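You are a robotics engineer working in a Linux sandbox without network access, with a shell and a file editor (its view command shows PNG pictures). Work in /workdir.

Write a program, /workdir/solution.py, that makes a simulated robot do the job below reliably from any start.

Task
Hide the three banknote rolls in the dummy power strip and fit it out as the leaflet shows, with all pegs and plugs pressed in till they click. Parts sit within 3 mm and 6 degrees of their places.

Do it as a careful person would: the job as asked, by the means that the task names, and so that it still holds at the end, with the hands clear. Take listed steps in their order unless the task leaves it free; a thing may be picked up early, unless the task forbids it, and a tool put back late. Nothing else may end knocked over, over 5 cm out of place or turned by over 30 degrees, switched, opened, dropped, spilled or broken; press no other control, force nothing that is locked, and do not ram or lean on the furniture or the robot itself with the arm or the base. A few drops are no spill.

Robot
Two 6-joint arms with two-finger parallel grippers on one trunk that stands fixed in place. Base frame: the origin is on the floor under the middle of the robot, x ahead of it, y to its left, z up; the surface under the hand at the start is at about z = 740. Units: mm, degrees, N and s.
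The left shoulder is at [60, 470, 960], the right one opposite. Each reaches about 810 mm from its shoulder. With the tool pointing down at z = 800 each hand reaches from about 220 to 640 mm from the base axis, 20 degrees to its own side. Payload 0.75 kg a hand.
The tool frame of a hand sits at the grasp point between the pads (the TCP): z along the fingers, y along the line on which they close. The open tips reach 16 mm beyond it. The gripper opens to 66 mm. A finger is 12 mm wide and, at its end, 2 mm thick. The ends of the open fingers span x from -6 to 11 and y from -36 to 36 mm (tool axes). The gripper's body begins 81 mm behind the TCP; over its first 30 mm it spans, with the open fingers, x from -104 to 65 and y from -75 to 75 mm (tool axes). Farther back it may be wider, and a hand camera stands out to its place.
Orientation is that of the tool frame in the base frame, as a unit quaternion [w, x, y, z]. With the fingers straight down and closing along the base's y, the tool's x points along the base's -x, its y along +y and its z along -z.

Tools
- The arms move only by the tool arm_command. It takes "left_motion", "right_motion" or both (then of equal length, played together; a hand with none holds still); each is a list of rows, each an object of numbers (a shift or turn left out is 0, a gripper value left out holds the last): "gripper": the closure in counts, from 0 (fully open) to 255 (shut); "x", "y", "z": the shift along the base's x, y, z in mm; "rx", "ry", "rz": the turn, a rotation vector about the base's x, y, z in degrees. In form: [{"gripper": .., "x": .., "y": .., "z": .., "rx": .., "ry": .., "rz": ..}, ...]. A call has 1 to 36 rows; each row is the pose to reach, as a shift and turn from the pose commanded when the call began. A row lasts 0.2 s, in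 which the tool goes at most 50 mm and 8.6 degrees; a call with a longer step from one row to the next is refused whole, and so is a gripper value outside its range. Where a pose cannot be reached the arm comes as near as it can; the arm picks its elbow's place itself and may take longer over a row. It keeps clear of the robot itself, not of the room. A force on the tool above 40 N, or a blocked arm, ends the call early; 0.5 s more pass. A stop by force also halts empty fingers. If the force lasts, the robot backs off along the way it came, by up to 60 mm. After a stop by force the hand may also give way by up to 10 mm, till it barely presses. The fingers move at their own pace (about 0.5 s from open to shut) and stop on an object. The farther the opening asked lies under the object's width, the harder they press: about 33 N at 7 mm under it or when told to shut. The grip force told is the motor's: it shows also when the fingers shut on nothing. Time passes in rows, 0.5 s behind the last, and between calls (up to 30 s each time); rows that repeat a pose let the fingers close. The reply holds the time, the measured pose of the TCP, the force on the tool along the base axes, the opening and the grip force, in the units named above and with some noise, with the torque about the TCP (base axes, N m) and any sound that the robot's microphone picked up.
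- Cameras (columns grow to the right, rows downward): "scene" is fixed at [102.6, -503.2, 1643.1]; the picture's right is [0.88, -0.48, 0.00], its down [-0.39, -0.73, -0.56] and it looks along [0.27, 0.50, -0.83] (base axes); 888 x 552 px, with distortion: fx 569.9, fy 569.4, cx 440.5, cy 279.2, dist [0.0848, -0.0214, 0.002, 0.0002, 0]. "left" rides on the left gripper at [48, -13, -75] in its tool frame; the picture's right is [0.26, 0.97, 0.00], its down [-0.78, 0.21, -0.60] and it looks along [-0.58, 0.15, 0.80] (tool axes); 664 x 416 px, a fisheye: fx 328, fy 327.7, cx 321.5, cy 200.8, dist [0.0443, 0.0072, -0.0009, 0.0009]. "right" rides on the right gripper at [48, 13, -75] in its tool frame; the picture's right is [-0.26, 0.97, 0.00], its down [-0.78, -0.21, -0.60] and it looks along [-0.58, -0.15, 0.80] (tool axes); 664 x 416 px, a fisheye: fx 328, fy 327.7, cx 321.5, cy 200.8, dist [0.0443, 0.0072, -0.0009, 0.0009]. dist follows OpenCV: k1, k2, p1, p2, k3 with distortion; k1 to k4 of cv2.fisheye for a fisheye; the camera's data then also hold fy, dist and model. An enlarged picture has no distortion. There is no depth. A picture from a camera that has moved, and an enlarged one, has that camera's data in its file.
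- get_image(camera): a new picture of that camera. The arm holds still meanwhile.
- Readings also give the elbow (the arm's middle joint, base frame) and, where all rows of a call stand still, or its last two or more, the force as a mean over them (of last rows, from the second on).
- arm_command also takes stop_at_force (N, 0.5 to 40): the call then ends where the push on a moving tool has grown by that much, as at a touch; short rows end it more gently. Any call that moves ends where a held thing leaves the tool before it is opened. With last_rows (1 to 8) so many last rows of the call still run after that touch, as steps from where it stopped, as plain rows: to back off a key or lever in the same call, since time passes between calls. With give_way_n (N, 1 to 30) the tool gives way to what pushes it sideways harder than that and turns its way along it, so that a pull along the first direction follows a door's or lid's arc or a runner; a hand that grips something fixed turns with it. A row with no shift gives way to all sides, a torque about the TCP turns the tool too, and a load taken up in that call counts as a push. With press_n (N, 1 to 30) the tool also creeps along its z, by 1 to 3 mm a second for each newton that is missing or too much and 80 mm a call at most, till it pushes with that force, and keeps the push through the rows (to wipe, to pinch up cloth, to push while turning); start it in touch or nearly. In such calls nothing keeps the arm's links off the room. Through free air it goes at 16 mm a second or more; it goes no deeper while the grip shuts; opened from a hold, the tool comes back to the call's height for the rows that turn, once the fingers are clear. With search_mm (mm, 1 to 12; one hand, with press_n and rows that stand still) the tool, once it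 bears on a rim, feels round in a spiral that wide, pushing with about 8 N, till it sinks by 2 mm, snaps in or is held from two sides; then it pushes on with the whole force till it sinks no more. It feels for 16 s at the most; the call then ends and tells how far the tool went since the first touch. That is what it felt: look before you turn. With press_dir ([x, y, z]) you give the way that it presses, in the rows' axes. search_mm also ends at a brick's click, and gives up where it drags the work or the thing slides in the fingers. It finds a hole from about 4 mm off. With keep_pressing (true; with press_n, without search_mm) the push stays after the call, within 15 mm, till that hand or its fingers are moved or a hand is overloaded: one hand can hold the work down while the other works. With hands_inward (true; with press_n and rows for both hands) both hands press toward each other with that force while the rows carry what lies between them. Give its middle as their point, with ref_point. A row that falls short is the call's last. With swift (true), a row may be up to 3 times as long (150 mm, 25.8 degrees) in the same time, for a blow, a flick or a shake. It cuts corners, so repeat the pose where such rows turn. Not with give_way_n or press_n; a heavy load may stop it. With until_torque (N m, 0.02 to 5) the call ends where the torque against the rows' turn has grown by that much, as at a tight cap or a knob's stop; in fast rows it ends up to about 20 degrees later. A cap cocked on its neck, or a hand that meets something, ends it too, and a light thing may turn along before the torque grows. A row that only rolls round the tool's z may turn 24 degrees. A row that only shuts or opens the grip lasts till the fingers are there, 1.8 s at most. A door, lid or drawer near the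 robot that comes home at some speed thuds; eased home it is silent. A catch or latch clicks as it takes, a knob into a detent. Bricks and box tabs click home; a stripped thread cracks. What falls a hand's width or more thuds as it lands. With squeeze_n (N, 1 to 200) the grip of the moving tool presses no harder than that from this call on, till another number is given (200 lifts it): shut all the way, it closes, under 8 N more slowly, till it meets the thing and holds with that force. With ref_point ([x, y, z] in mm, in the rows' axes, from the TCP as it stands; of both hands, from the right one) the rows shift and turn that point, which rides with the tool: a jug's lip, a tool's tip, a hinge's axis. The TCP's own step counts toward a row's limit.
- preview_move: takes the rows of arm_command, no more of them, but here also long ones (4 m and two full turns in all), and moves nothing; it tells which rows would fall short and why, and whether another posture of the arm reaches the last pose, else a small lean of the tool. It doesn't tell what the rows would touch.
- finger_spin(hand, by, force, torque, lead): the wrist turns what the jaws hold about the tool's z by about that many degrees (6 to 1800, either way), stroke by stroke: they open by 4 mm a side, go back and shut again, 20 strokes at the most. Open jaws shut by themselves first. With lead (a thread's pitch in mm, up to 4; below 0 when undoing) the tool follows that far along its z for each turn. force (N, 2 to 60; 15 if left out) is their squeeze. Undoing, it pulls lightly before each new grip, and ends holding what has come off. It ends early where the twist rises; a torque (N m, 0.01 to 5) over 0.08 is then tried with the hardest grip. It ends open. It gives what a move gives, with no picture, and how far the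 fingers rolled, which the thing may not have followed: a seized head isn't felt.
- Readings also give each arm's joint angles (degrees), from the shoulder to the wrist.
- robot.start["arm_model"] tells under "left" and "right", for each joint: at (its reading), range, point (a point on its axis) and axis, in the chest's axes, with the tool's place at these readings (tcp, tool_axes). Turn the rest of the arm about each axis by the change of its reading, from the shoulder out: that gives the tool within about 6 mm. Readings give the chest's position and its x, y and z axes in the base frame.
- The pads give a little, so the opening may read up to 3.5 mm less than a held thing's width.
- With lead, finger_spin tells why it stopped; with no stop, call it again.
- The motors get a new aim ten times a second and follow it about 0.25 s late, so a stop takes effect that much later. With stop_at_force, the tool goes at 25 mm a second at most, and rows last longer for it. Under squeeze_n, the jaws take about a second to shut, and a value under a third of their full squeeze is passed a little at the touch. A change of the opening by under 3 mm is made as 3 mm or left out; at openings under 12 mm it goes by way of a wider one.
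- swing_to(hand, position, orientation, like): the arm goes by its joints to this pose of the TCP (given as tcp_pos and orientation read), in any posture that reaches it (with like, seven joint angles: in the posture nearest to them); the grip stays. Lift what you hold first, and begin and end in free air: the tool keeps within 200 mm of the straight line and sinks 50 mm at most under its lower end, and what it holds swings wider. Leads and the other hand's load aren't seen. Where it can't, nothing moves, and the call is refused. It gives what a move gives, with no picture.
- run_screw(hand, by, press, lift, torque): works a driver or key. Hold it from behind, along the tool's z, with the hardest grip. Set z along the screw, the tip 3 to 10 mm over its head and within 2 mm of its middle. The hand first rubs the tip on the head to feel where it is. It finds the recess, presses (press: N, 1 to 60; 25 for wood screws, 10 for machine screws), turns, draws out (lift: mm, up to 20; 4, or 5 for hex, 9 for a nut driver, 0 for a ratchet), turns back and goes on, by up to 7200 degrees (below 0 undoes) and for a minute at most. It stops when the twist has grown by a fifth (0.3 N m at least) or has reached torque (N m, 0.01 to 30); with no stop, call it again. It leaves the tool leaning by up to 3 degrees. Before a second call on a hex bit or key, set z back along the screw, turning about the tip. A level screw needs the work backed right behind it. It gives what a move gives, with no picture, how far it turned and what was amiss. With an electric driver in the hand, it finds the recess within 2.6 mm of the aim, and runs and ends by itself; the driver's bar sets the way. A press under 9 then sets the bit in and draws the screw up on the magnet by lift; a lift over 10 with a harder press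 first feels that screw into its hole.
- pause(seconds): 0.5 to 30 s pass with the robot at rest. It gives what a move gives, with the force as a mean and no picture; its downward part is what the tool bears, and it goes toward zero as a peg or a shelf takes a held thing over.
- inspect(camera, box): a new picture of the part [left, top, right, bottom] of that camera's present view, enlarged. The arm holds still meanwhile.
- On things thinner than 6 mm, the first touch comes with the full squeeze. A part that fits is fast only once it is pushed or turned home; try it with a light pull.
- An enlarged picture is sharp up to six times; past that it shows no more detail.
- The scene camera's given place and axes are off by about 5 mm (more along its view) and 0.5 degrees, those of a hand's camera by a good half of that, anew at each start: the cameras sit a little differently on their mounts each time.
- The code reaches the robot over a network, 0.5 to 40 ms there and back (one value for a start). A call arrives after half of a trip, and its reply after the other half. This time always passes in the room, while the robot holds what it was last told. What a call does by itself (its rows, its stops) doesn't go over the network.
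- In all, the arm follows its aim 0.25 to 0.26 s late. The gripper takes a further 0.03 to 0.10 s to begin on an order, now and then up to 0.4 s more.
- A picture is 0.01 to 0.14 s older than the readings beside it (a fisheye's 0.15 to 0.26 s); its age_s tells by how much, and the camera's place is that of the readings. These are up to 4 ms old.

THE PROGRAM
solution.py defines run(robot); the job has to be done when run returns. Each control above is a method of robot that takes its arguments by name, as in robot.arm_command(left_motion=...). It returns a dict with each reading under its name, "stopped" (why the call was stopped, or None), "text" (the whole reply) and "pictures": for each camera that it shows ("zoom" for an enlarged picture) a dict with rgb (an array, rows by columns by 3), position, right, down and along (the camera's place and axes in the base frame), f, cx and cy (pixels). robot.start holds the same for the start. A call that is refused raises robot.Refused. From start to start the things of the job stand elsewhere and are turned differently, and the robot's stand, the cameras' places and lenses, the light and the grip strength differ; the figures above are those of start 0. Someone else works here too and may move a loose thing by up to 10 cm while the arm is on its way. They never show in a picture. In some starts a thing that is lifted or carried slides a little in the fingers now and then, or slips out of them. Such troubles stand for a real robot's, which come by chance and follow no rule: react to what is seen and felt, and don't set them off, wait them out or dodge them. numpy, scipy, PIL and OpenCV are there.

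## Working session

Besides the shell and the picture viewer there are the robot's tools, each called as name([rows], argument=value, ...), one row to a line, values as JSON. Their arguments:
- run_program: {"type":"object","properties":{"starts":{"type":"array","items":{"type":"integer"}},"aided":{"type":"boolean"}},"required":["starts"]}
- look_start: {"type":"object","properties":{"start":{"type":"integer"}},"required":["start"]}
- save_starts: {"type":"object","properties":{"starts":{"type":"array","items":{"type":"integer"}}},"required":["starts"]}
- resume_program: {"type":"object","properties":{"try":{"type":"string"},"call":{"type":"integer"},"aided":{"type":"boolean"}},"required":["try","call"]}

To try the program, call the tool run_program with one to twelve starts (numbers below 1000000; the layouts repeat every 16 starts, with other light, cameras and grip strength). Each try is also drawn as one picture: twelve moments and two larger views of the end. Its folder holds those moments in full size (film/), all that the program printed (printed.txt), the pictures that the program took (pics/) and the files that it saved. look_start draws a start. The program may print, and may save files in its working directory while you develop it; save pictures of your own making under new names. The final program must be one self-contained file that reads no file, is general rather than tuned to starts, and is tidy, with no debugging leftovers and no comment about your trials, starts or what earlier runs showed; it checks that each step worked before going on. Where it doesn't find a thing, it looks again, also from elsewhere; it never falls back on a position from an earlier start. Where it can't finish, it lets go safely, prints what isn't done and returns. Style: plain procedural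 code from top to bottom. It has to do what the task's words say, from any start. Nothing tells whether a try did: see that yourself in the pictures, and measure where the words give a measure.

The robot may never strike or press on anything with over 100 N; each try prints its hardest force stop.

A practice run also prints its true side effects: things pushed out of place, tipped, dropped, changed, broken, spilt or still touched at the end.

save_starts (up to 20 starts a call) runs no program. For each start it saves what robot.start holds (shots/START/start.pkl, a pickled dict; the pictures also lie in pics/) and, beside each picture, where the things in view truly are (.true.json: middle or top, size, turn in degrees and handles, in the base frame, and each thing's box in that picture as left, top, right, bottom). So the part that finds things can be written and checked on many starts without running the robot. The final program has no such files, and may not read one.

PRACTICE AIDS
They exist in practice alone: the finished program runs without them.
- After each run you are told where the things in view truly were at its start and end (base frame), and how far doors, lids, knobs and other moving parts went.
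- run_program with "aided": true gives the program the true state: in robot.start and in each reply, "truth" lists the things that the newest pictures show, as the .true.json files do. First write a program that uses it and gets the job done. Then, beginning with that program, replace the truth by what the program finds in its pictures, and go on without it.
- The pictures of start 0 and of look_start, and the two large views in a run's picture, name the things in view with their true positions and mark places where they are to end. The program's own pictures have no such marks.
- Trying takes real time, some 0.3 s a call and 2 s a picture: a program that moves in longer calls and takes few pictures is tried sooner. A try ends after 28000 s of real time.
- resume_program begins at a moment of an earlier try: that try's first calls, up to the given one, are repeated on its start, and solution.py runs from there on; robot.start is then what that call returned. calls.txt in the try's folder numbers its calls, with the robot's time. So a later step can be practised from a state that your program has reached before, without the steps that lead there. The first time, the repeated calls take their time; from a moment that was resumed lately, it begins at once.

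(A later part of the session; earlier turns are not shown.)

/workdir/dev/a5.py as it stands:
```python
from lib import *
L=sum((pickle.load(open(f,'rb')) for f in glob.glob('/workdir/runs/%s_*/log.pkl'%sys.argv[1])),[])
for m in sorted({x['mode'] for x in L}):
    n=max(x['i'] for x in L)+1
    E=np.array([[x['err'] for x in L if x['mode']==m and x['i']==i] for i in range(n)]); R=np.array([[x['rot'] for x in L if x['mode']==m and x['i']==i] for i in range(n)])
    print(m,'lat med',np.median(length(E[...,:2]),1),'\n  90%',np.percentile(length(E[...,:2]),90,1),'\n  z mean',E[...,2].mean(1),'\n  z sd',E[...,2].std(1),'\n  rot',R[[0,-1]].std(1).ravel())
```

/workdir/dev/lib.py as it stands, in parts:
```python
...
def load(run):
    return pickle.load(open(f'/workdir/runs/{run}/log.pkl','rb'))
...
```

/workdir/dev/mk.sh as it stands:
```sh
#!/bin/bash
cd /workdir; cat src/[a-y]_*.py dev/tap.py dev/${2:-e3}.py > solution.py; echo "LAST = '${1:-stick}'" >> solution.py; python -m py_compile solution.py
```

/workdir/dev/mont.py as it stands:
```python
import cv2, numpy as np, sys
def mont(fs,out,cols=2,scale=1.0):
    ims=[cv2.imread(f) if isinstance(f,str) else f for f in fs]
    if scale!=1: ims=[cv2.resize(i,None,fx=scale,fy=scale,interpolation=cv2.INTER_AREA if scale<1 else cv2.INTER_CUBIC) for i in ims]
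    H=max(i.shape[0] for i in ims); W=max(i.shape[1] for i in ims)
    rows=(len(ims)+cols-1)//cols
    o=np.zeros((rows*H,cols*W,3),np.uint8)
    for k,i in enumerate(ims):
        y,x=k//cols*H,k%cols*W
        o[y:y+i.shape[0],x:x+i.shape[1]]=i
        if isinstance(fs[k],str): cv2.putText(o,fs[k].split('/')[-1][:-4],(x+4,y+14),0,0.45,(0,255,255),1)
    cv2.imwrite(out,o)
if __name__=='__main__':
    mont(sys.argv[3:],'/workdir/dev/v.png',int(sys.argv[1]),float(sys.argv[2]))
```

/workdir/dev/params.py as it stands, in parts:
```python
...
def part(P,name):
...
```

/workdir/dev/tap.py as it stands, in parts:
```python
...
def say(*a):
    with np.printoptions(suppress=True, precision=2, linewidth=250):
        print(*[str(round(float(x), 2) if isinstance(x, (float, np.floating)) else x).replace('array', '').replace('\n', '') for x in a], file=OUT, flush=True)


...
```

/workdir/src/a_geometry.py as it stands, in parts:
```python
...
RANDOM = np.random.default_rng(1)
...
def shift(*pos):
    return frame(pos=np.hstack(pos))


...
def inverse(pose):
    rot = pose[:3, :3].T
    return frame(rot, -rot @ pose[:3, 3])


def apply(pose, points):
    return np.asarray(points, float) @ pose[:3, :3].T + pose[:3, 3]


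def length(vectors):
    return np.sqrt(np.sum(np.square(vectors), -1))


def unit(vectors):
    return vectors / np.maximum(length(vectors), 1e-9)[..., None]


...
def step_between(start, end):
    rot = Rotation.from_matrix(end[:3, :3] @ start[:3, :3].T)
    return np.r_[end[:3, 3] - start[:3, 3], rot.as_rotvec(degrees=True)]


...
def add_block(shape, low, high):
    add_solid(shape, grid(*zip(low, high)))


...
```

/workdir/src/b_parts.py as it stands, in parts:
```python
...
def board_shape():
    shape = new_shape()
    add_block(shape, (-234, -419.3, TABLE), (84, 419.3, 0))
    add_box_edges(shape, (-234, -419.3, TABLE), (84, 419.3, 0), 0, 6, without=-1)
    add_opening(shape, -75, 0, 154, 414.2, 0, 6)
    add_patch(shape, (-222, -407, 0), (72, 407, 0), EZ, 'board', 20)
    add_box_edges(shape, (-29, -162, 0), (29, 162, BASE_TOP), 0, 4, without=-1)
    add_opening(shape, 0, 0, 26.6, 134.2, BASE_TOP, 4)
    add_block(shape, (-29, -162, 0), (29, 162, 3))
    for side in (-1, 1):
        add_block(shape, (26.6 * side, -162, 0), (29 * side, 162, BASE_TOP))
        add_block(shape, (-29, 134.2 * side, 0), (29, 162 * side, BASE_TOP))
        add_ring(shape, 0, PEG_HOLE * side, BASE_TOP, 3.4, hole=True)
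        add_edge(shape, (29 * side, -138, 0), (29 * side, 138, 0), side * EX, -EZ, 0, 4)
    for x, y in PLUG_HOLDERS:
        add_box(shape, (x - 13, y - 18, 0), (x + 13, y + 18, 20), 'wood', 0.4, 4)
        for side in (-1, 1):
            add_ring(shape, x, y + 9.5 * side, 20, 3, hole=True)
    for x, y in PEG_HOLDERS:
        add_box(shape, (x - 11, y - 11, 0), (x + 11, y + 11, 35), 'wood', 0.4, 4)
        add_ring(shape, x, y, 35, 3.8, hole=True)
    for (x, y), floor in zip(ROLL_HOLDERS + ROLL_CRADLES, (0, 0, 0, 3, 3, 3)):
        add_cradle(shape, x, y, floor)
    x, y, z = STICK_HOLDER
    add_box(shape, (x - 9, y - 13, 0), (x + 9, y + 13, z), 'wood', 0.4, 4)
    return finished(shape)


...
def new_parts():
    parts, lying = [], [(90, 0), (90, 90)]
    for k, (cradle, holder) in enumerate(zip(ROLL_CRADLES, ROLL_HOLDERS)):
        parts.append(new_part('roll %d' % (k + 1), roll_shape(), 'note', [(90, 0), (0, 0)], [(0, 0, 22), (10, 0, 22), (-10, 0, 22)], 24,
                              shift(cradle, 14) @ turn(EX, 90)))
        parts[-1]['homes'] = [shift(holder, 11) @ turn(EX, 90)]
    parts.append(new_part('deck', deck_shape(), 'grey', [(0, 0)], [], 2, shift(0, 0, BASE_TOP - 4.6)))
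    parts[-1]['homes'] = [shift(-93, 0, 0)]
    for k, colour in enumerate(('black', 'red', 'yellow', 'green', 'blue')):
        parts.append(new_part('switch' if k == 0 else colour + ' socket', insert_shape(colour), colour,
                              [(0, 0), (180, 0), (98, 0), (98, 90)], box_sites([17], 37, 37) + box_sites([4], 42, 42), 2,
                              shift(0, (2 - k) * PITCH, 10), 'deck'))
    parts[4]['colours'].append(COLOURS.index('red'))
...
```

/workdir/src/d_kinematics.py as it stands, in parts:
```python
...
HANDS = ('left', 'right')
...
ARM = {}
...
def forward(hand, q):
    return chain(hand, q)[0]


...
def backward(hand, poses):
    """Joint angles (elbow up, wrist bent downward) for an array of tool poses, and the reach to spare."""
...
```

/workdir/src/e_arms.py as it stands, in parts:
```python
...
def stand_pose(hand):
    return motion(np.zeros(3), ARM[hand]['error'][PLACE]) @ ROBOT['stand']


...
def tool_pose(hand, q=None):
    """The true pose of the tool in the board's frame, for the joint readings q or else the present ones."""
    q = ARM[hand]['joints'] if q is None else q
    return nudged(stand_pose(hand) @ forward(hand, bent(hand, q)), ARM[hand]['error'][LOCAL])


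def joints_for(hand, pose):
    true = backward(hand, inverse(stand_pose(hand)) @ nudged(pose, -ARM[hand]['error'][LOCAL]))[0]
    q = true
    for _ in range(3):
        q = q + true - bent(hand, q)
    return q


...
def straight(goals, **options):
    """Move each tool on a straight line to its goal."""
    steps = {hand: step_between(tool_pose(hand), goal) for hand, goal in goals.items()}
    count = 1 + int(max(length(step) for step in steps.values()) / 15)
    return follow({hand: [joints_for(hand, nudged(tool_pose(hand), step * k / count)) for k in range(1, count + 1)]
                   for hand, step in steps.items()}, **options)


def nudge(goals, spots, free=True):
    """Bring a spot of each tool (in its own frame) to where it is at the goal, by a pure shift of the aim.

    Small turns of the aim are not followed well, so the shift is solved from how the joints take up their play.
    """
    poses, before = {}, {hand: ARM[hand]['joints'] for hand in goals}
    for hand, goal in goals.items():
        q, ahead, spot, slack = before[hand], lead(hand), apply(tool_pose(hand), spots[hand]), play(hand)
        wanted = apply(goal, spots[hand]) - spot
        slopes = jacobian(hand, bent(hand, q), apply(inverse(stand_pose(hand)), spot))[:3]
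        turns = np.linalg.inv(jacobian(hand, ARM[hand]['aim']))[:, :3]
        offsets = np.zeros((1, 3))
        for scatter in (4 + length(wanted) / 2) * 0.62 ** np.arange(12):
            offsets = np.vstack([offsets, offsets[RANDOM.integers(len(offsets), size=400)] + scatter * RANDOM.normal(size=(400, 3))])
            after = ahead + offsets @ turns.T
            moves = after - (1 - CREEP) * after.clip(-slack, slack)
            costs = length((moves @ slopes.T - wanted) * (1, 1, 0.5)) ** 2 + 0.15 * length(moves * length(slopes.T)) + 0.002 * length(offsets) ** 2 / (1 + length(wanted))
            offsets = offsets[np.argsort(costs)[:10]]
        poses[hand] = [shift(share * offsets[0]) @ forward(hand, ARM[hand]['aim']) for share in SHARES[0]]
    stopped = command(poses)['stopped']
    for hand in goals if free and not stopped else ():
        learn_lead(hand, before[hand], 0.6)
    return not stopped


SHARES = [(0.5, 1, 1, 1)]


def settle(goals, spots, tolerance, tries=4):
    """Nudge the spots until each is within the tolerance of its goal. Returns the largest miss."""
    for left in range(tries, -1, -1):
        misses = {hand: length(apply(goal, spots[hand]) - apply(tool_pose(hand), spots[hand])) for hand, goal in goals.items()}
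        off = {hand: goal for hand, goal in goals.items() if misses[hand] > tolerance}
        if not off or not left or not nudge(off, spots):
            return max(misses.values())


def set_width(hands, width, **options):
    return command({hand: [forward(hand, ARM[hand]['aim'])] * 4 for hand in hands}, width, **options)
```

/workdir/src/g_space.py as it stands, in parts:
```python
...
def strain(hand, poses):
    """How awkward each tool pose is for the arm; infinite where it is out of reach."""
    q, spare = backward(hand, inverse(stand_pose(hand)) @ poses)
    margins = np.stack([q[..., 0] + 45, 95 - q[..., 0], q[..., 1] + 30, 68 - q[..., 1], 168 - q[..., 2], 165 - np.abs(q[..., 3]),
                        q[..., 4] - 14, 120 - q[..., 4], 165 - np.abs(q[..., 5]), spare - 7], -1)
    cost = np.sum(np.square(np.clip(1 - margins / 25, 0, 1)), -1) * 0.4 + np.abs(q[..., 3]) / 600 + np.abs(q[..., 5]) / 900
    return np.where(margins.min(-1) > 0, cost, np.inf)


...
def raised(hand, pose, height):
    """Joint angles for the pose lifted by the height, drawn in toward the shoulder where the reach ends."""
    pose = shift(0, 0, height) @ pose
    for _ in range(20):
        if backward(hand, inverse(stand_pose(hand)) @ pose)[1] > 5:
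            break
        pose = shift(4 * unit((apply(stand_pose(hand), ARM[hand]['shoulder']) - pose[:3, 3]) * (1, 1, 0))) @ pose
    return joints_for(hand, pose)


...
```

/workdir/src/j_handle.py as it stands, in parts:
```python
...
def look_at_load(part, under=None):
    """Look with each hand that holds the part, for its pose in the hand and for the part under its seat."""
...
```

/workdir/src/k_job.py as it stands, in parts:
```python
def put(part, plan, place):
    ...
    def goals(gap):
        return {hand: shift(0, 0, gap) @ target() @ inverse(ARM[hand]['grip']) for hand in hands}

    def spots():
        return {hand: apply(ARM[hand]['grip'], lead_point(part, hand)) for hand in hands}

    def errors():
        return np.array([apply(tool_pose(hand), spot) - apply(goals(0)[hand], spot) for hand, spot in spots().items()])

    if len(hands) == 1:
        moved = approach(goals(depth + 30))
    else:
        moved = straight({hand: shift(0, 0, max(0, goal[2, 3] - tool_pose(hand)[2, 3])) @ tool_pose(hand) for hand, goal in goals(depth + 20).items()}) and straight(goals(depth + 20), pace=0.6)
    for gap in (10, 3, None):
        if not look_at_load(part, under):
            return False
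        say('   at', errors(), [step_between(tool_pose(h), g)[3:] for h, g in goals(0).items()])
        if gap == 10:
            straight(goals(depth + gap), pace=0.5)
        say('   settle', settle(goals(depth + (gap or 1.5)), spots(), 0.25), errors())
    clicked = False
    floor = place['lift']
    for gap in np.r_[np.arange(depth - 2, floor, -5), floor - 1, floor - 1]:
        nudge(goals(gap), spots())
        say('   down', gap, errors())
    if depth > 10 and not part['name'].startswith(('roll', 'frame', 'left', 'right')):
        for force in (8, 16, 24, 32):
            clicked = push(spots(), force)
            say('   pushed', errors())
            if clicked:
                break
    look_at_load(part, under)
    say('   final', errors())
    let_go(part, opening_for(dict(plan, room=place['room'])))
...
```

run_program(starts=[1,3], aided=true)

```text
start 1: the program ran to its end; ended at 717 s after 400 calls; force stops 0; side effects: none; picture: runs/014_start1/film.png
truly, at the start (base frame, mm): blue banknote roll middle [568.0, 295.0, 759.0], turned 0.0 degrees; blue banknote roll middle [508.0, 295.0, 759.0], turned 0.0 degrees; blue banknote roll middle [448.0, 295.0, 759.0], turned 0.0 degrees; socket deck middle [435.0, 50.0, 756.0], turned -90.0 degrees; switch insert middle [379.0, 258.0, 762.0], turned -140.0 degrees; red socket insert middle [430.0, 447.0, 760.0], turned 122.0 degrees; yellow socket insert middle [526.0, 404.0, 760.0], turned 122.0 degrees; green socket insert middle [324.0, 381.0, 760.0], turned -32.0 degrees; blue socket insert middle [395.0, 375.0, 760.0], turned 81.0 degrees; face frame middle [343.0, 50.0, 754.0], turned -90.0 degrees; locking peg middle [345.0, -233.0, 757.0], turned 116.0 degrees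; locking peg middle [412.0, -331.0, 757.0], turned -136.0 degrees; phone charger middle [664.0, -281.0, 753.0], turned -97.0 degrees; mains adaptor middle [506.0, -205.0, 764.0], turned -35.0 degrees; night light middle [589.0, -151.0, 768.0], turned -11.0 degrees; mosquito repeller middle [491.0, -341.0, 768.0], turned -82.0 degrees
truly, at the end (base frame, mm): blue banknote roll middle [568.0, 295.0, 759.0], turned 0.0 degrees; blue banknote roll middle [508.0, 295.0, 759.0], turned 0.0 degrees; blue banknote roll middle [448.0, 295.0, 759.0], turned 0.0 degrees; socket deck middle [435.0, 50.0, 756.0], turned -90.0 degrees; switch insert middle [379.0, 258.0, 762.0], turned -140.0 degrees; red socket insert middle [430.0, 447.0, 760.0], turned 122.0 degrees; yellow socket insert middle [526.0, 404.0, 760.0], turned 122.0 degrees; green socket insert middle [324.0, 381.0, 760.0], turned -32.0 degrees; blue socket insert middle [395.0, 375.0, 760.0], turned 81.0 degrees; face frame middle [343.0, 50.0, 754.0], turned -90.0 degrees; locking peg middle [345.0, -233.0, 757.0], turned 116.0 degrees; locking peg middle [412.0, -331.0, 757.0], turned -136.0 degrees; phone charger middle [664.0, -281.0, 753.0], turned -97.0 degrees; mains adaptor middle [506.0, -205.0, 764.0], turned -35.0 degrees; night light middle [589.0, -151.0, 768.0], turned -11.0 degrees; mosquito repeller middle [491.0, -341.0, 768.0], turned -82.0 degrees

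start 3: the program ran to its end; ended at 708 s after 400 calls; force stops 0; side effects: none; picture: runs/014_start3/film.png
truly, at the start (base frame, mm): blue banknote roll middle [618.0, 245.0, 759.0], turned 0.0 degrees; blue banknote roll middle [558.0, 245.0, 759.0], turned 0.0 degrees; blue banknote roll middle [498.0, 245.0, 759.0], turned 0.0 degrees; socket deck middle [485.0, 0.0, 756.0], turned -90.0 degrees; switch insert middle [442.0, 240.0, 762.0], turned 44.0 degrees; red socket insert middle [464.0, 329.0, 760.0], turned 75.0 degrees; yellow socket insert middle [674.0, 339.0, 758.0], turned -169.0 degrees; green socket insert middle [355.0, 341.0, 760.0], turned 156.0 degrees; blue socket insert middle [543.0, 360.0, 760.0], turned -90.0 degrees; face frame middle [393.0, 0.0, 754.0], turned -90.0 degrees; locking peg middle [335.0, -306.0, 757.0], turned 110.0 degrees; locking peg middle [644.0, -393.0, 757.0], turned 62.0 degrees; phone charger middle [635.0, -291.0, 761.0], turned 63.0 degrees; mains adaptor middle [476.0, -370.0, 764.0], turned 140.0 degrees; night light middle [575.0, -199.0, 768.0], turned 64.0 degrees; mosquito repeller middle [548.0, -340.0, 768.0], turned -93.0 degrees
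truly, at the end (base frame, mm): blue banknote roll middle [618.0, 245.0, 759.0], turned 0.0 degrees; blue banknote roll middle [558.0, 245.0, 759.0], turned 0.0 degrees; blue banknote roll middle [498.0, 245.0, 759.0], turned 0.0 degrees; socket deck middle [485.0, 0.0, 756.0], turned -90.0 degrees; switch insert middle [442.0, 240.0, 762.0], turned 44.0 degrees; red socket insert middle [464.0, 329.0, 760.0], turned 75.0 degrees; yellow socket insert middle [674.0, 339.0, 758.0], turned -169.0 degrees; green socket insert middle [355.0, 341.0, 760.0], turned 156.0 degrees; blue socket insert middle [543.0, 360.0, 760.0], turned -90.0 degrees; face frame middle [393.0, 0.0, 754.0], turned -90.0 degrees; locking peg middle [335.0, -306.0, 757.0], turned 110.0 degrees; locking peg middle [644.0, -393.0, 757.0], turned 62.0 degrees; phone charger middle [635.0, -291.0, 761.0], turned 63.0 degrees; mains adaptor middle [476.0, -370.0, 764.0], turned 140.0 degrees; night light middle [575.0, -199.0, 768.0], turned 64.0 degrees; mosquito repeller middle [548.0, -340.0, 768.0], turned -93.0 degrees
```

```bash
cd /workdir/dev && python a5.py 014
```

```text
0 lat med [1.28 0.94 0.68 0.65 0.72 0.42 0.52 0.44 0.5  0.48 0.53] 
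  90% [2.04 1.71 1.16 1.34 1.19 0.92 1.1  1.06 0.95 1.03 0.98] 
  z mean [-2.62 -1.14 -0.94 -0.68 -0.8  -0.44 -0.57 -0.61  0.02  0.09  0.86] 
  z sd [6.34 2.15 2.33 2.66 4.68 2.88 3.43 3.5  1.77 1.1  1.13] 
  rot [0.42 0.42 0.22 0.47 0.43 0.26]
1 lat med [1.58 0.74 0.54 0.51 0.49 0.38 0.26 0.2  0.29 0.45 0.53] 
  90% [2.27 1.03 1.39 0.91 1.11 0.77 0.65 0.53 0.69 0.86 0.88] 
  z mean [-1.63  0.61  0.53  0.33  0.27  0.47  0.13  0.26  0.1   0.53  0.67] 
  z sd [2.81 1.29 1.26 1.01 0.92 0.7  0.73 0.66 0.88 1.09 0.87] 
  rot [0.22 0.25 0.2  0.34 0.34 0.23]
2 lat med [1.16 0.82 0.62 0.6  0.51 0.47 0.27 0.27 0.27 0.42 0.5 ] 
  90% [2.13 1.66 1.95 1.21 0.96 0.78 1.02 0.66 0.88 0.92 1.25] 
  z mean [-1.77 -0.41  0.23  0.16  0.08  0.33  0.03  0.14  0.08  0.74  0.91] 
  z sd [2.35 1.81 1.62 1.46 1.15 1.05 0.91 0.8  0.63 0.92 1.26] 
  rot [0.25 0.25 0.21 0.38 0.39 0.29]
3 lat med [1.08 0.65 0.69 0.52 0.48 0.43 0.41 0.3  0.34 0.42 0.44] 
  90% [2.64 1.22 1.48 1.38 1.02 1.09 1.2  1.09 0.97 0.9  1.39] 
  z mean [-2.38  0.05  0.03  0.26  0.38 -0.29  0.65  0.28  0.6   0.49  0.57] 
  z sd [3.74 2.28 1.21 0.85 1.38 1.79 1.8  1.5  1.3  1.05 1.27] 
  rot [0.26 0.31 0.15 0.41 0.44 0.22]
```

```bash
cd /workdir/dev && cat > t.py <<'EOF'
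from lib import *
for f in sorted(glob.glob('/workdir/runs/014_*/log.pkl')):
    L=pickle.load(open(f,'rb'))
    for k in range(8):
      for h in HANDS:
        X=[x for x in L if x['k']==k and x['h']==h]; E=np.array([x['err'] for x in X]).reshape(4,11,3)
        if np.abs(E[...,2]).max()>5.5 or np.median(length(E[:,5:,:2]))>.6:
          print(k,h,X[0]['q'].round(0),'lat',np.median(length(E[:,5:,:2])).round(2)); print('   z',E[0,:,2].round(1),E[1,:,2].round(1))
EOF
python t.py
```

```text
0 right [  58.   57.   34.  -35.   71. -114.] lat 0.68
   z [-0.9 -2.8  1.9 -0.9 -1.1 -0.1 -0.   2.3 -2.6 -0.5  2.6] [ 2.3 -0.6  0.5  1.2  0.5  1.   0.8  0.9 -0.6  1.1 -0.5]
4 right [ 43.  65.  20.  12.  74. 153.] lat 0.59
   z [-36.7 -10.9 -11.5 -13.9 -26.2 -15.4 -18.9 -19.5   7.6  -3.   -1.9] [-0.2  0.7  2.9  0.6 -2.  -0.   0.2  0.6  3.   0.4 -0.4]
5 left [ 41.  51.  38.   1.  88. 157.] lat 0.4
   z [-2.6 -0.9  1.3  0.  -1.9 -2.4  3.3  2.1  0.3  0.4  2.1] [-11.6   2.5   1.5   0.   -0.1   1.1  -0.2   0.1   0.4   0.9   0.6]
6 right [ 50.  54.  35. -21.  73.  53.] lat 0.38
   z [ 1.5 -1.9 -3.2 -1.2  1.1 -0.7 -1.1 -0.5  2.3 -1.  -0.2] [-2.   1.4  4.2  3.3  0.5  0.5  0.8  0.7  0.3 -1.5 -0. ]
0 right [ 35.  47.  50.  14.  65. -39.] lat 0.58
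   z [ 1.7 -0.2  0.8  0.1  1.1  0.5  0.   0.  -0.   1.2  0.1] [-6.6  3.   0.6  1.1  2.6  0.2 -0.5  1.5 -0.7 -0.3  1.4]
1 left [ 37.  50.  45.   7.  66. -20.] lat 0.68
   z [-5.8  1.5  0.7  1.6  2.1  2.  -0.1 -1.7  2.4 -2.5  1.5] [-3.6 -3.  -0.1  0.3 -1.7 -0.6 -0.4 -0.4 -0.3 -0.8  0.9]
5 left [ 35.  57.  30.  11.  76. -32.] lat 0.6
   z [ 0.7  1.8  0.1 -0.8 -1.7  2.   0.2  0.7 -2.8 -0.3  2.3] [ 3.6  2.2  2.7  2.4  1.6  0.6  0.9  1.7  2.1 -0.9  1.4]
```

```bash
cd /workdir && python - <<'EOF'
p='/workdir/src/e_arms.py'; s=open(p).read()
s=s.replace("poses[hand] = [shift(share * offsets[0]) @ forward(hand, ARM[hand]['aim']) for share in SHARES[0]]","poses[hand] = [shift(offsets[0]) @ forward(hand, ARM[hand]['aim'])] * 4")
s=s.replace("SHARES = [(0.5, 1, 1, 1)]\n\n\n","")
s=s.replace("""        offsets = np.zeros((1, 3))
""","""        wanted, offsets = wanted * min(1, 15 / (length(wanted) + 1e-6)), np.zeros((1, 3))
""")
a=s.index("def settle("); b=s.index("def set_width(")
s=s[:a]+'''def misses(goals, spots):
    return np.array([apply(tool_pose(hand), spots[hand]) - apply(goal, spots[hand]) for hand, goal in goals.items()])


def settle(goals, spots, tolerance, tries=5):
    """Nudge the spots until each is within the tolerance of its goal; a miss in height counts less."""
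    for _ in range(tries):
        off = [hand for hand, miss in zip(goals, misses(goals, spots)) if length(miss * (1, 1, 0.35)) > tolerance]
        if not off or not nudge({hand: goals[hand] for hand in off}, spots):
            break
    return length(misses(goals, spots) * (1, 1, 0.35)).max()


'''+s[b:]
open(p,'w').write(s)
p='/workdir/src/g_space.py'; s=open(p).read()
s=s.replace("168 - q[..., 2], 165","168 - q[..., 2], 165").replace("spare - 7], -1)","1.2 * (q[..., 2] - 33)], -1)").replace("    q, spare = backward(hand, inverse(stand_pose(hand)) @ poses)\n","    q = backward(hand, inverse(stand_pose(hand)) @ poses)[0]\n")
s=s.replace("""    for _ in range(20):
        if backward(hand, inverse(stand_pose(hand)) @ pose)[1] > 5:
            break
        pose = shift(4 * unit(""","""    for _ in range(int(height / 6)):
        if joints_for(hand, pose)[2] > 42:
            break
        pose = shift(3 * unit(""")
open(p,'w').write(s)
p='/workdir/src/b_parts.py'; s=open(p).read()
s=s.replace("(0, 0, 0, 3, 3, 3)","(0, 0, 0, 4, 4, 4)").replace("add_block(shape, (-29, -162, 0), (29, 162, 3))","add_block(shape, (-29, -162, 0), (29, 162, 4))").replace("shift(cradle, 14)","shift(cradle, 15)")
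open(p,'w').write(s)
p='/workdir/src/k_job.py'; s=open(p).read()
a=s.index("    for gap in (10, 3, None):"); b=s.index("    if depth > 10 and not part")
s=s[:a]+'''    for gap in (12, 4):
        if not look_at_load(part, under):
            return False
        say('   at', errors(), [step_between(tool_pose(h), g)[3:] for h, g in goals(0).items()])
        if gap == 12:
            straight(goals(depth + gap), pace=0.5)
        say('   settle', settle(goals(depth + gap), spots(), 0.5, 3), errors())
    clicked = False
    floor = place['lift']
    fine = place['seat'] and not part['name'].startswith('roll')
    for attempt in range(10 if fine else 1):
        if attempt % 3 == 0 and not look_at_load(part, under):
            return False
        aside = shift(RANDOM.normal(size=2) * 0.15 * min(attempt, 4), 0)
        say('   settle', settle({h: aside @ g for h, g in goals(depth + 1.2).items()}, spots(), 0.25 if fine else 0.7, 6), errors(), aside[:2, 3])
        for gap in (depth - 0.5, depth - 2.5, depth - 4.5, depth - 4.5) if depth else ():
            nudge({h: aside @ g for h, g in goals(max(gap, floor)).items()}, spots(), False)
            say('   enter', gap, errors())
            if errors()[:, 2].max() < depth - 2.5:
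                break
        if errors()[:, 2].max() < depth - 2.5:
            break
        if fine and attempt == 0:
            look_at_load(part, under)
    for gap in np.r_[np.arange(depth - 9, floor, -6), floor - 1, floor - 1]:
        nudge(goals(gap), spots(), False)
        say('   down', gap, errors())
'''+s[b:]
open(p,'w').write(s)
EOF
dev/mk.sh 'frame'
```

```text
(no output)
```

run_program(starts=[1,0], aided=true)

```text
start 1: the program ran to its end; ended at 848 s after 540 calls; force stops 0; side effects: none; picture: runs/015_start1/film.png
truly, at the start (base frame, mm): blue banknote roll middle [568.0, 295.0, 759.0], turned 0.0 degrees; blue banknote roll middle [508.0, 295.0, 759.0], turned 0.0 degrees; blue banknote roll middle [448.0, 295.0, 759.0], turned 0.0 degrees; socket deck middle [435.0, 50.0, 756.0], turned -90.0 degrees; switch insert middle [379.0, 258.0, 762.0], turned -140.0 degrees; red socket insert middle [430.0, 447.0, 760.0], turned 122.0 degrees; yellow socket insert middle [526.0, 404.0, 760.0], turned 122.0 degrees; green socket insert middle [324.0, 381.0, 760.0], turned -32.0 degrees; blue socket insert middle [395.0, 375.0, 760.0], turned 81.0 degrees; face frame middle [343.0, 50.0, 754.0], turned -90.0 degrees; locking peg middle [345.0, -233.0, 757.0], turned 116.0 degrees; locking peg middle [412.0, -331.0, 757.0], turned -136.0 degrees; phone charger middle [664.0, -281.0, 753.0], turned -97.0 degrees; mains adaptor middle [506.0, -205.0, 764.0], turned -35.0 degrees; night light middle [589.0, -151.0, 768.0], turned -11.0 degrees; mosquito repeller middle [491.0, -341.0, 768.0], turned -82.0 degrees
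truly, at the end (base frame, mm): socket deck middle [529.0, 50.0, 782.0], turned -90.0 degrees; switch insert middle [529.0, 158.0, 797.0], turned 90.0 degrees; red socket insert middle [529.0, 104.0, 795.0], turned -90.0 degrees; yellow socket insert middle [529.0, 50.0, 795.0], turned -90.0 degrees; green socket insert middle [529.0, -4.0, 795.0], turned 90.0 degrees; blue socket insert middle [529.0, -58.0, 795.0], turned 90.0 degrees; face frame middle [529.0, 50.0, 796.0], turned -90.0 degrees; locking peg middle [412.0, -331.0, 757.0], turned -136.0 degrees; phone charger middle [664.0, -281.0, 753.0], turned -97.0 degrees; mains adaptor middle [506.0, -205.0, 764.0], turned -35.0 degrees; night light middle [589.0, -151.0, 768.0], turned -11.0 degrees; mosquito repeller middle [491.0, -341.0, 768.0], turned -42.0 degrees; usb lamp middle [358.0, -315.0, 778.0], turned -90.0 degrees; dummy power strip middle [528.0, 50.0, 763.0], turned -90.0 degrees; brown parts board middle [453.0, 50.0, 761.0], turned -90.0 degrees; power strip leaflet middle [763.0, 61.0, 873.0], turned -89.0 degrees

start 0: the program ran to its end; ended at 533 s after 342 calls; force stops 0; side effects: none; picture: runs/015_start0/film.png
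truly, at the start (base frame, mm): blue banknote roll middle [518.0, 245.0, 759.0], turned 0.0 degrees; blue banknote roll middle [458.0, 245.0, 759.0], turned 0.0 degrees; blue banknote roll middle [398.0, 245.0, 759.0], turned 0.0 degrees; socket deck middle [385.0, 0.0, 756.0], turned -90.0 degrees; switch insert middle [332.0, 285.0, 762.0], turned -100.0 degrees; red socket insert middle [368.0, 360.0, 760.0], turned -90.0 degrees; yellow socket insert middle [577.0, 360.0, 757.0], turned 19.0 degrees; green socket insert middle [264.0, 324.0, 760.0], turned -80.0 degrees; blue socket insert middle [254.0, 258.0, 760.0], turned -16.0 degrees; face frame middle [293.0, 0.0, 754.0], turned -90.0 degrees; locking peg middle [397.0, -194.0, 757.0], turned 100.0 degrees; locking peg middle [373.0, -303.0, 757.0], turned -20.0 degrees; phone charger middle [538.0, -296.0, 761.0], turned -141.0 degrees; mains adaptor middle [251.0, -323.0, 764.0], turned 87.0 degrees; night light middle [508.0, -240.0, 779.0], turned -90.0 degrees; mosquito repeller middle [449.0, -316.0, 768.0], turned -116.0 degrees
truly, at the end (base frame, mm): socket deck middle [478.0, 0.0, 782.0], turned -90.0 degrees; switch insert middle [333.0, 285.0, 762.0], turned -101.0 degrees; red socket insert middle [369.0, 360.0, 760.0], turned -90.0 degrees; yellow socket insert middle [579.0, 360.0, 757.0], turned 18.0 degrees; green socket insert middle [265.0, 324.0, 760.0], turned -80.0 degrees; blue socket insert middle [255.0, 258.0, 760.0], turned -16.0 degrees; face frame middle [294.0, 0.0, 754.0], turned -90.0 degrees; locking peg middle [399.0, -194.0, 757.0], turned 100.0 degrees; locking peg middle [374.0, -304.0, 757.0], turned -20.0 degrees; phone charger middle [538.0, -297.0, 761.0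], turned -141.0 degrees; mains adaptor middle [251.0, -323.0, 764.0], turned 87.0 degrees; night light middle [509.0, -240.0, 779.0], turned -90.0 degrees; mosquito repeller middle [449.0, -317.0, 768.0], turned -98.0 degrees; usb lamp middle [308.0, -365.0, 778.0], turned -90.0 degrees; dummy power strip middle [478.0, 0.0, 763.0], turned -90.0 degrees; brown parts board middle [404.0, 0.0, 761.0], turned -90.0 degrees
failed deck
```

```bash
cd /workdir && sed -n '/=== .* deck/,$p' runs/015_start0/log.txt | cut -c1-200 | grep -v there | head -40; echo; sed -n '/=== .* deck/,$p' runs/015_start1/log.txt | cut -c1-170 | grep -vE "there|  miss|  at |widths" | awk '/=== .* green/{s=1} /=== .* frame/{s=0} !s || /===|seat miss|enter|plan|place/' | head -150
```

```text
=== #184 deck clock 338.8 cpu 47.99
deck 0 338.8
   ends left 0.6 32
   ends right 0.58 33
   plan None 8 [('left', ([-0.01, -0.43, -0.9 ])), ('right', ([-0.01,  0.42, -0.91]))] [-94.7   -1.33   4.34]
   miss 0.91 [([ 0.15, -0.08,  1.46, -0.37, -0.19, -0.05]), ([ 0.76,  0.47,  0.07,  0.31, -0.2 ,  0.25])]
   miss 0.98 [([-0.57,  0.25,  2.11, -0.46, -0.33, -0.49]), ([-0.17, -0.12,  0.04,  0.26, -0.24,  0.39])]
   widths [57.7 57.7] 58
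   grip left 1.0 [ 1.09  1.19 -2.62  0.07  1.35  0.6 ] innov [-0.39 -0.2   0.    0.05 -0.01  0.01]
   grip right 0.98 [-0.21 -0.3   0.61 -0.68 -0.35 -0.53] innov [ 0.06 -0.17 -0.03 -0.08 -0.02 -0.01]
   place True 8 0 None
   grip left 1.0 [ 0.55  0.09 -1.12 -0.08  0.59 -0.02] innov [-0.08 -0.05  0.28  0.14  0.1   0.06]
   grip right 0.96 [-0.21  0.09  0.43 -0.14 -0.2  -0.02] innov [ 0.39 -0.15 -0.17  0.15  0.28  0.02]
   at [[-0.76  0.47 26.38] [ 1.05  0.78 26.02]] [([ 0.59, -0.37, -0.08]), ([-0.01,  0.51, -0.39])]
   settle 0.6 [[-0.04 -0.53 16.67] [ 0.38 -0.46 16.44]]
   grip left 1.0 [ 0.47  0.09 -0.93 -0.09  0.47 -0.01] innov [ 0.06 -0.01 -0.47  0.07 -0.12  0.02]
   grip right 0.99 [ 0.04 -0.03 -0.11 -0.06  0.05 -0.05] innov [ 0.06 -0.07 -0.2  -0.04 -0.1  -0.03]
   at [[ 0.02 -0.6  16.12] [ 0.48 -0.56 16.24]] [([ 0.25, -0.58,  0.2 ]), ([ 0.41,  0.33, -0.08])]
   settle 0.71 [[-0.41  0.12  6.97] [ 0.67  0.12  8.56]]
   grip left 0.99 [ 0.29  0.06 -0.62 -0.08  0.31 -0.01] innov [-0.2  -0.01 -0.79  0.02 -0.11 -0.01]
   grip right 0.96 [-0.04  0.07  0.07 -0.1  -0.03 -0.02] innov [-0.02  0.    0.04 -0.07 -0.05 -0.01]
   settle 0.41 [[ 0.27 -0.28  5.43] [ 0.18 -0.26  6.39]] [-0. -0.]
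   enter 4.1 [[ 0.29 -0.21  5.32] [ 0.26 -0.17  6.31]]
   enter 2.1 [[ 0.29 -0.34  3.41] [ 0.3  -0.4   3.98]]
   enter 0.1 [[ 0.77 -0.55  3.21] [ 0.91 -0.65  3.4 ]]
   enter 0.1 [[ 0.96 -0.63  3.14] [ 0.88 -0.75  3.21]]
   grip left 1.0 [ 0.07 -0.04 -0.23 -0.04  0.12 -0.04] innov [0. 0. 0. 0. 0. 0.]
   grip right 0.99 [ 0.1   0.04 -0.19 -0.06  0.09 -0.01] innov [-0.31  0.07  0.06 -0.02  0.04 -0.02]
   settle 0.9 [[ 0.87 -0.22  6.91] [ 0.08 -0.08  5.57]] [ 0.07 -0.08]
   enter 4.1 [[ 1.65 -0.3   6.72] [ 0.85 -0.35  5.35]]
   enter 2.1 [[ 1.88 -1.11  5.51] [ 1.78 -1.07  5.34]]
   enter 0.1 [[ 1.   -0.95  3.35] [ 1.8  -0.85  3.83]]
   enter 0.1 [[ 0.95 -0.93  3.16] [ 0.26 -1.07  0.95]]
   settle 0.47 [[0.92 0.38 6.65] [0.6  0.7  6.4 ]] [0.56 0.4 ]
   enter 4.1 [[1.55 0.32 5.93] [1.09 0.62 5.96]]
   enter 2.1 [[ 0.67 -0.53  3.94] [ 0.22 -0.14  2.71]]
   enter 0.1 [[ 1.18 -0.08  3.31] [ 0.49 -0.    1.76]]
   enter 0.1 [[ 1.24 -0.07  3.24] [ 0.53 -0.04  1.59]]
   grip left 1.0 [-0.1  -0.15  0.1  -0.05 -0.06 -0.1 ] innov [0. 0. 0. 0. 0. 0.]
   grip right 0.99 [ 0.12  0.03 -0.28 -0.07  0.12 -0.02] innov [-0.11  0.07 -0.2   0.    0.01 -0.01]

=== #185 deck clock 350.6 cpu 60.15
deck 0 350.6
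   ends left 0.55 32
   ends right 0.63 33
   plan None 8 [('left', ([-0.  , -0.42, -0.91])), ('right', ([-0.  ,  0.42, -0.91]))] [-92.71  -0.2   -0.15]
   grip left 0.99 [ 0.33 -0.28 -1.36  0.48  0.61  0.07] innov [ 0.05 -0.06 -0.28  0.01 -0.03 -0.01]
   grip right 0.98 [ 0.18 -0.38 -0.48 -0.53  0.13 -0.5 ] innov [-0.07  0.22  0.01 -0.02 -0.18 -0.  ]
   place True 8 0 None
   grip left 0.99 [-0.02  0.05 -0.03  0.11  0.02  0.06] innov [-0.08 -0.01  0.35  0.02  0.11  0.05]
   grip right 0.96 [ 0.1   0.03 -0.16 -0.31  0.06 -0.16] innov [-0.12  0.79 -0.04  0.11  0.13 -0.12]
   settle 0.94 [[ 0.   -0.52 17.42] [-0.03 -0.68 14.75]]
   grip left 0.99 [-0.04  0.01  0.04  0.04 -0.02  0.03] innov [-0.05 -0.01 -0.3   0.03 -0.06 -0.  ]
   grip right 0.96 [ 0.34 -0.11 -0.6  -0.18  0.26 -0.15] innov [-0.22 -0.07 -0.15 -0.08 -0.06  0.02]
   settle 1.15 [[-0.08  0.32  8.89] [-1.09  0.18  7.67]]
   grip left 0.99 [ 0.05  0.02 -0.08 -0.01  0.05  0.01] innov [ 0.13 -0.01 -0.39  0.01 -0.13  0.  ]
   grip right 0.94 [ 0.19  0.08 -0.34 -0.15  0.16 -0.04] innov [-0.22 -0.06 -0.05  0.    0.01 -0.04]
   settle 0.24 [[-0.12  0.03  5.91] [-0.02  0.09  5.18]] [0. 0.]
   enter 4.1 [[-1.09  0.14  3.79] [-0.32  0.08  4.01]]
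   enter 2.1 [[-0.37 -0.14  2.36] [ 0.68 -0.25  3.17]]
   enter 0.1 [[-0.18  0.09  0.59] [ 0.8  -0.14  1.46]]
   down -1.0 [[-0.03  0.11  0.23] [ 0.92 -0.03  0.94]]
   down -1.0 [[0.29 0.1  0.11] [0.96 0.08 0.66]]
   grip left 0.99 [ 0.04  0.03 -0.1  -0.01  0.05  0.01] innov [0. 0. 0. 0. 0. 0.]
   grip right 0.9 [ 0.02  0.15 -0.   -0.12  0.02  0.  ] innov [ 0.01  0.07  0.14 -0.04 -0.02 -0.  ]
   final [[0.28 0.1  0.1 ] [1.01 0.15 0.77]]
   seat miss [ 0.35  0.16  0.94  0.04 -0.58  0.14]
=== #236 yellow socket clock 414.0 cpu 62.24
yellow socket 0 414.0
   plan 0.62 8 [('left', ([-0.28, -0.18, -0.94]))] [ -1.62 354.32   0.58]
   grip left 1.0 [-0.18  0.01  0.23  0.13  0.53  0.03] innov [-0.26 -0.28 -0.31 -0.06  0.02  0.03]
   place True 8 0.0 0.36
   grip left 1.0 [-0.07  0.06 -0.01 -0.17 -0.13  0.06] innov [-0.18 -0.43  0.78  0.25  0.26  0.01]
   settle 0.46 [[ 0.03  0.43 17.62]]
   grip left 0.99 [ 0.09 -0.01  0.03 -0.02  0.19 -0.02] innov [-0.26 -0.14  0.15  0.04 -0.07  0.  ]
   settle 0.94 [[-0.4   0.82  9.36]]
   grip left 1.0 [ 0.05 -0.    0.01  0.02  0.12 -0.05] innov [ 0.01 -0.13 -0.05  0.02 -0.04 -0.02]
   settle 0.23 [[-0.16  0.02  6.73]] [-0.  0.]
   enter 5.5 [[ 0.13 -0.32  6.22]]
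   enter 3.5 [[ 0.03 -0.21  5.05]]
   enter 1.5 [[ 0.89 -0.45  4.21]]
   enter 1.5 [[ 0.91 -0.58  4.33]]
   grip left 0.98 [-0.   -0.01 -0.04  0.01  0.03 -0.01] innov [-0.18  0.07  0.01  0.04 -0.01 -0.06]
   settle 0.17 [[-0.04  0.26  7.17]] [-0.07  0.09]
   enter 5.5 [[ 0.86 -0.91  7.12]]
   enter 3.5 [[-0.47  0.55  1.85]]
   down -1.0 [[0.78 0.08 0.6 ]]
   down -1.0 [[ 0.87 -0.85  0.06]]
   grip left 0.98 [-0.04 -0.   -0.    0.   -0.03 -0.04] innov [-0.21  0.26  0.19 -0.   -0.02  0.02]
   final [[ 0.46 -0.26  0.27]]
   seat miss [ 0.69 -1.26  0.24 -3.65 -1.06  0.77]
=== #290 red socket clock 491.4 cpu 64.29
red socket 0 491.4
   plan 0.5 8 [('left', ([-0.1 ,  0.18, -0.98]))] [-98.01 397.54   0.63]
   grip left 0.95 [-0.15  0.07  0.01 -0.04 -0.36  0.19] innov [ 0.   -0.31 -0.19 -0.    0.01  0.  ]
   place True 8 0.0 0.28
   grip left 0.97 [-0.13  0.05  0.05 -0.05 -0.12 -0.04] innov [0.32 0.17 1.04 0.12 0.21 0.03]
   settle 0.67 [[ 0.58 -0.31 18.34]]
   grip left 0.92 [-0.06 -0.   -0.    0.03 -0.1  -0.01] innov [-0.46 -0.34 -0.27  0.02 -0.14  0.03]
   settle 0.24 [[-0.14  0.18 10.28]]
   grip left 0.95 [ 0.   -0.05  0.01  0.06  0.02  0.03] innov [ 0.15  0.1  -0.18 -0.   -0.16  0.04]
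   settle 0.21 [[-0.13  0.14  6.96]] [-0. -0.]
   enter 5.5 [[-0.17  0.1   6.61]]
   enter 3.5 [[-0.9   0.31  3.13]]
   down -1.0 [[ 0.66 -0.21  0.21]]
   down -1.0 [[ 0.87 -0.43  0.23]]
   grip left 0.93 [-0.01 -0.01  0.01  0.02 -0.05 -0.01] innov [-0.32  0.23 -0.33 -0.02 -0.13  0.01]
   final [[ 0.32  0.01 -0.  ]]
   seat miss [ 0.87 -0.35  0.25  0.13 -2.05 -0.47]
=== #332 green socket clock 552.3 cpu 66.06
   plan 1.11 8 [('left', ([-0.52,  0.39, -0.76]))] [-202.36  332.51   -0.12]
   place True 8 0.0 0.77
   enter 5.5 [[-1.64  0.8   2.  ]]
   seat miss [ 0.8  -0.1  -0.48  0.27 -1.08  0.12]
=== #372 switch clock 607.3 cpu 67.92
   plan 0.33 8 [('left', ([ 0.06,  0.04, -1.  ]))] [-147.4   209.66   -2.6 ]
   place True 8 0.0 0.33
   enter 5.5 [[ 0.37 -0.26  6.87]]
   enter 3.5 [[-0.36  0.32  3.67]]
   enter 1.5 [[-0.52  0.26  0.78]]
   seat miss [-0.02  0.07 -0.67 -0.71 -0.39  0.26]
=== #410 blue socket clock 661.1 cpu 69.91
   plan 2.74 8 [('left', ([ 0.01,  0.03, -1.  ]))] [-132.59  326.09   -0.15]
   place False 8 0.0 2.59
   plan 1.05 8 [('right', ([ 0.43,  0.24, -0.87]))] [-98.44  29.23   0.74]
   place True 8 0.0 0.41
   enter 5.5 [[ 0.41 -0.17  5.68]]
   enter 3.5 [[-0.57  0.01  2.86]]
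   seat miss [ 0.37  0.8   1.07  1.39 -0.4   0.22]
=== #483 frame clock 774.4 cpu 73.56
frame 0 774.4
   ends left 0.68 32
   ends right 0.7 33
   plan None 8 [('left', ([ 0.  , -0.42, -0.91])), ('right', ([ 0.  ,  0.42, -0.91]))] [-184.95   -0.39   -0.23]
   grip left 1.0 [-0.11  0.37 -0.14  0.45  0.05  0.34] innov [-0.08  0.   -0.08  0.01 -0.01  0.04]
   grip right 0.99 [-2.13 -0.93  0.98  0.02 -0.7  -0.44] innov [ 0.08  0.03 -0.28 -0.06  0.01 -0.06]
   place True 8 0 None
   grip left 1.0 [-0.2  -0.13  0.41  0.13 -0.17 -0.  ] innov [-0.17 -0.19  0.08 -0.03 -0.09  0.  ]
   grip right 0.99 [-0.18 -0.12  0.24 -0.26 -0.1  -0.22] innov [-0.54  0.85  0.15  0.06 -0.2  -0.13]
   settle 0.57 [[-0.21 -0.45 28.71] [ 0.35 -0.36 29.43]]
   grip left 0.99 [-0.04 -0.02  0.08  0.04 -0.04  0.01] innov [ 0.12 -0.03  0.05 -0.03  0.    0.1 ]
   grip right 0.99 [-0.2  -0.06  0.3  -0.06 -0.14 -0.07] innov [-0.09  0.2  -0.11  0.04  0.03 -0.01]
   settle 0.59 [[-0.02 -0.28 21.17] [ 0.18  0.56 21.67]]
   grip left 1.0 [-0.03 -0.02  0.06  0.04 -0.03  0.01] innov [-0.03  0.18 -0.1   0.02  0.01 -0.01]
   grip right 0.97 [-0.05 -0.02  0.1  -0.04 -0.04 -0.03] innov [ 0.07 -0.22  0.25 -0.08 -0.06  0.04]
   settle 0.45 [[ 0.19 -0.35 18.1 ] [-0.02  0.04 18.48]] [0. 0.]
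   enter 17.0 [[-0.42 -0.35 16.92] [-0.77 -0.04 17.84]]
   enter 15.0 [[-0.04 -0.08 15.23] [ 0.01 -0.02 15.85]]
   enter 13.0 [[ 0.31 -0.21 13.83] [ 0.63  0.15 14.49]]
   down 8.5 [[ 0.54 -0.63 10.17] [-0.26 -0.17 10.25]]
   down 2.5 [[ 0.54 -0.65  3.34] [ 0.2  -0.23  3.5 ]]
   down -1.0 [[ 1.01 -0.37  0.76] [ 1.16 -0.17  1.29]]
   down -1.0 [[ 0.87 -0.33  0.34] [ 1.2  -0.23  1.1 ]]
   grip left 1.0 [-0.09 -0.04  0.05 -0.03 -0.02 -0.02] innov [ 0.04 -0.17 -0.06  0.    0.   -0.  ]
   grip right 0.98 [ 0.01  0.11  0.03  0.01 -0.    0.06] innov [-0.33  0.36  0.17  0.02  0.02 -0.01]
   final [[ 0.92 -0.45  0.25] [ 0.85  0.15  1.26]]
   seat miss [ 0.93  0.02 -0.08 -0.2  -0.43 -0.06]
=== #540 end clock 848.3 cpu 76.06
```

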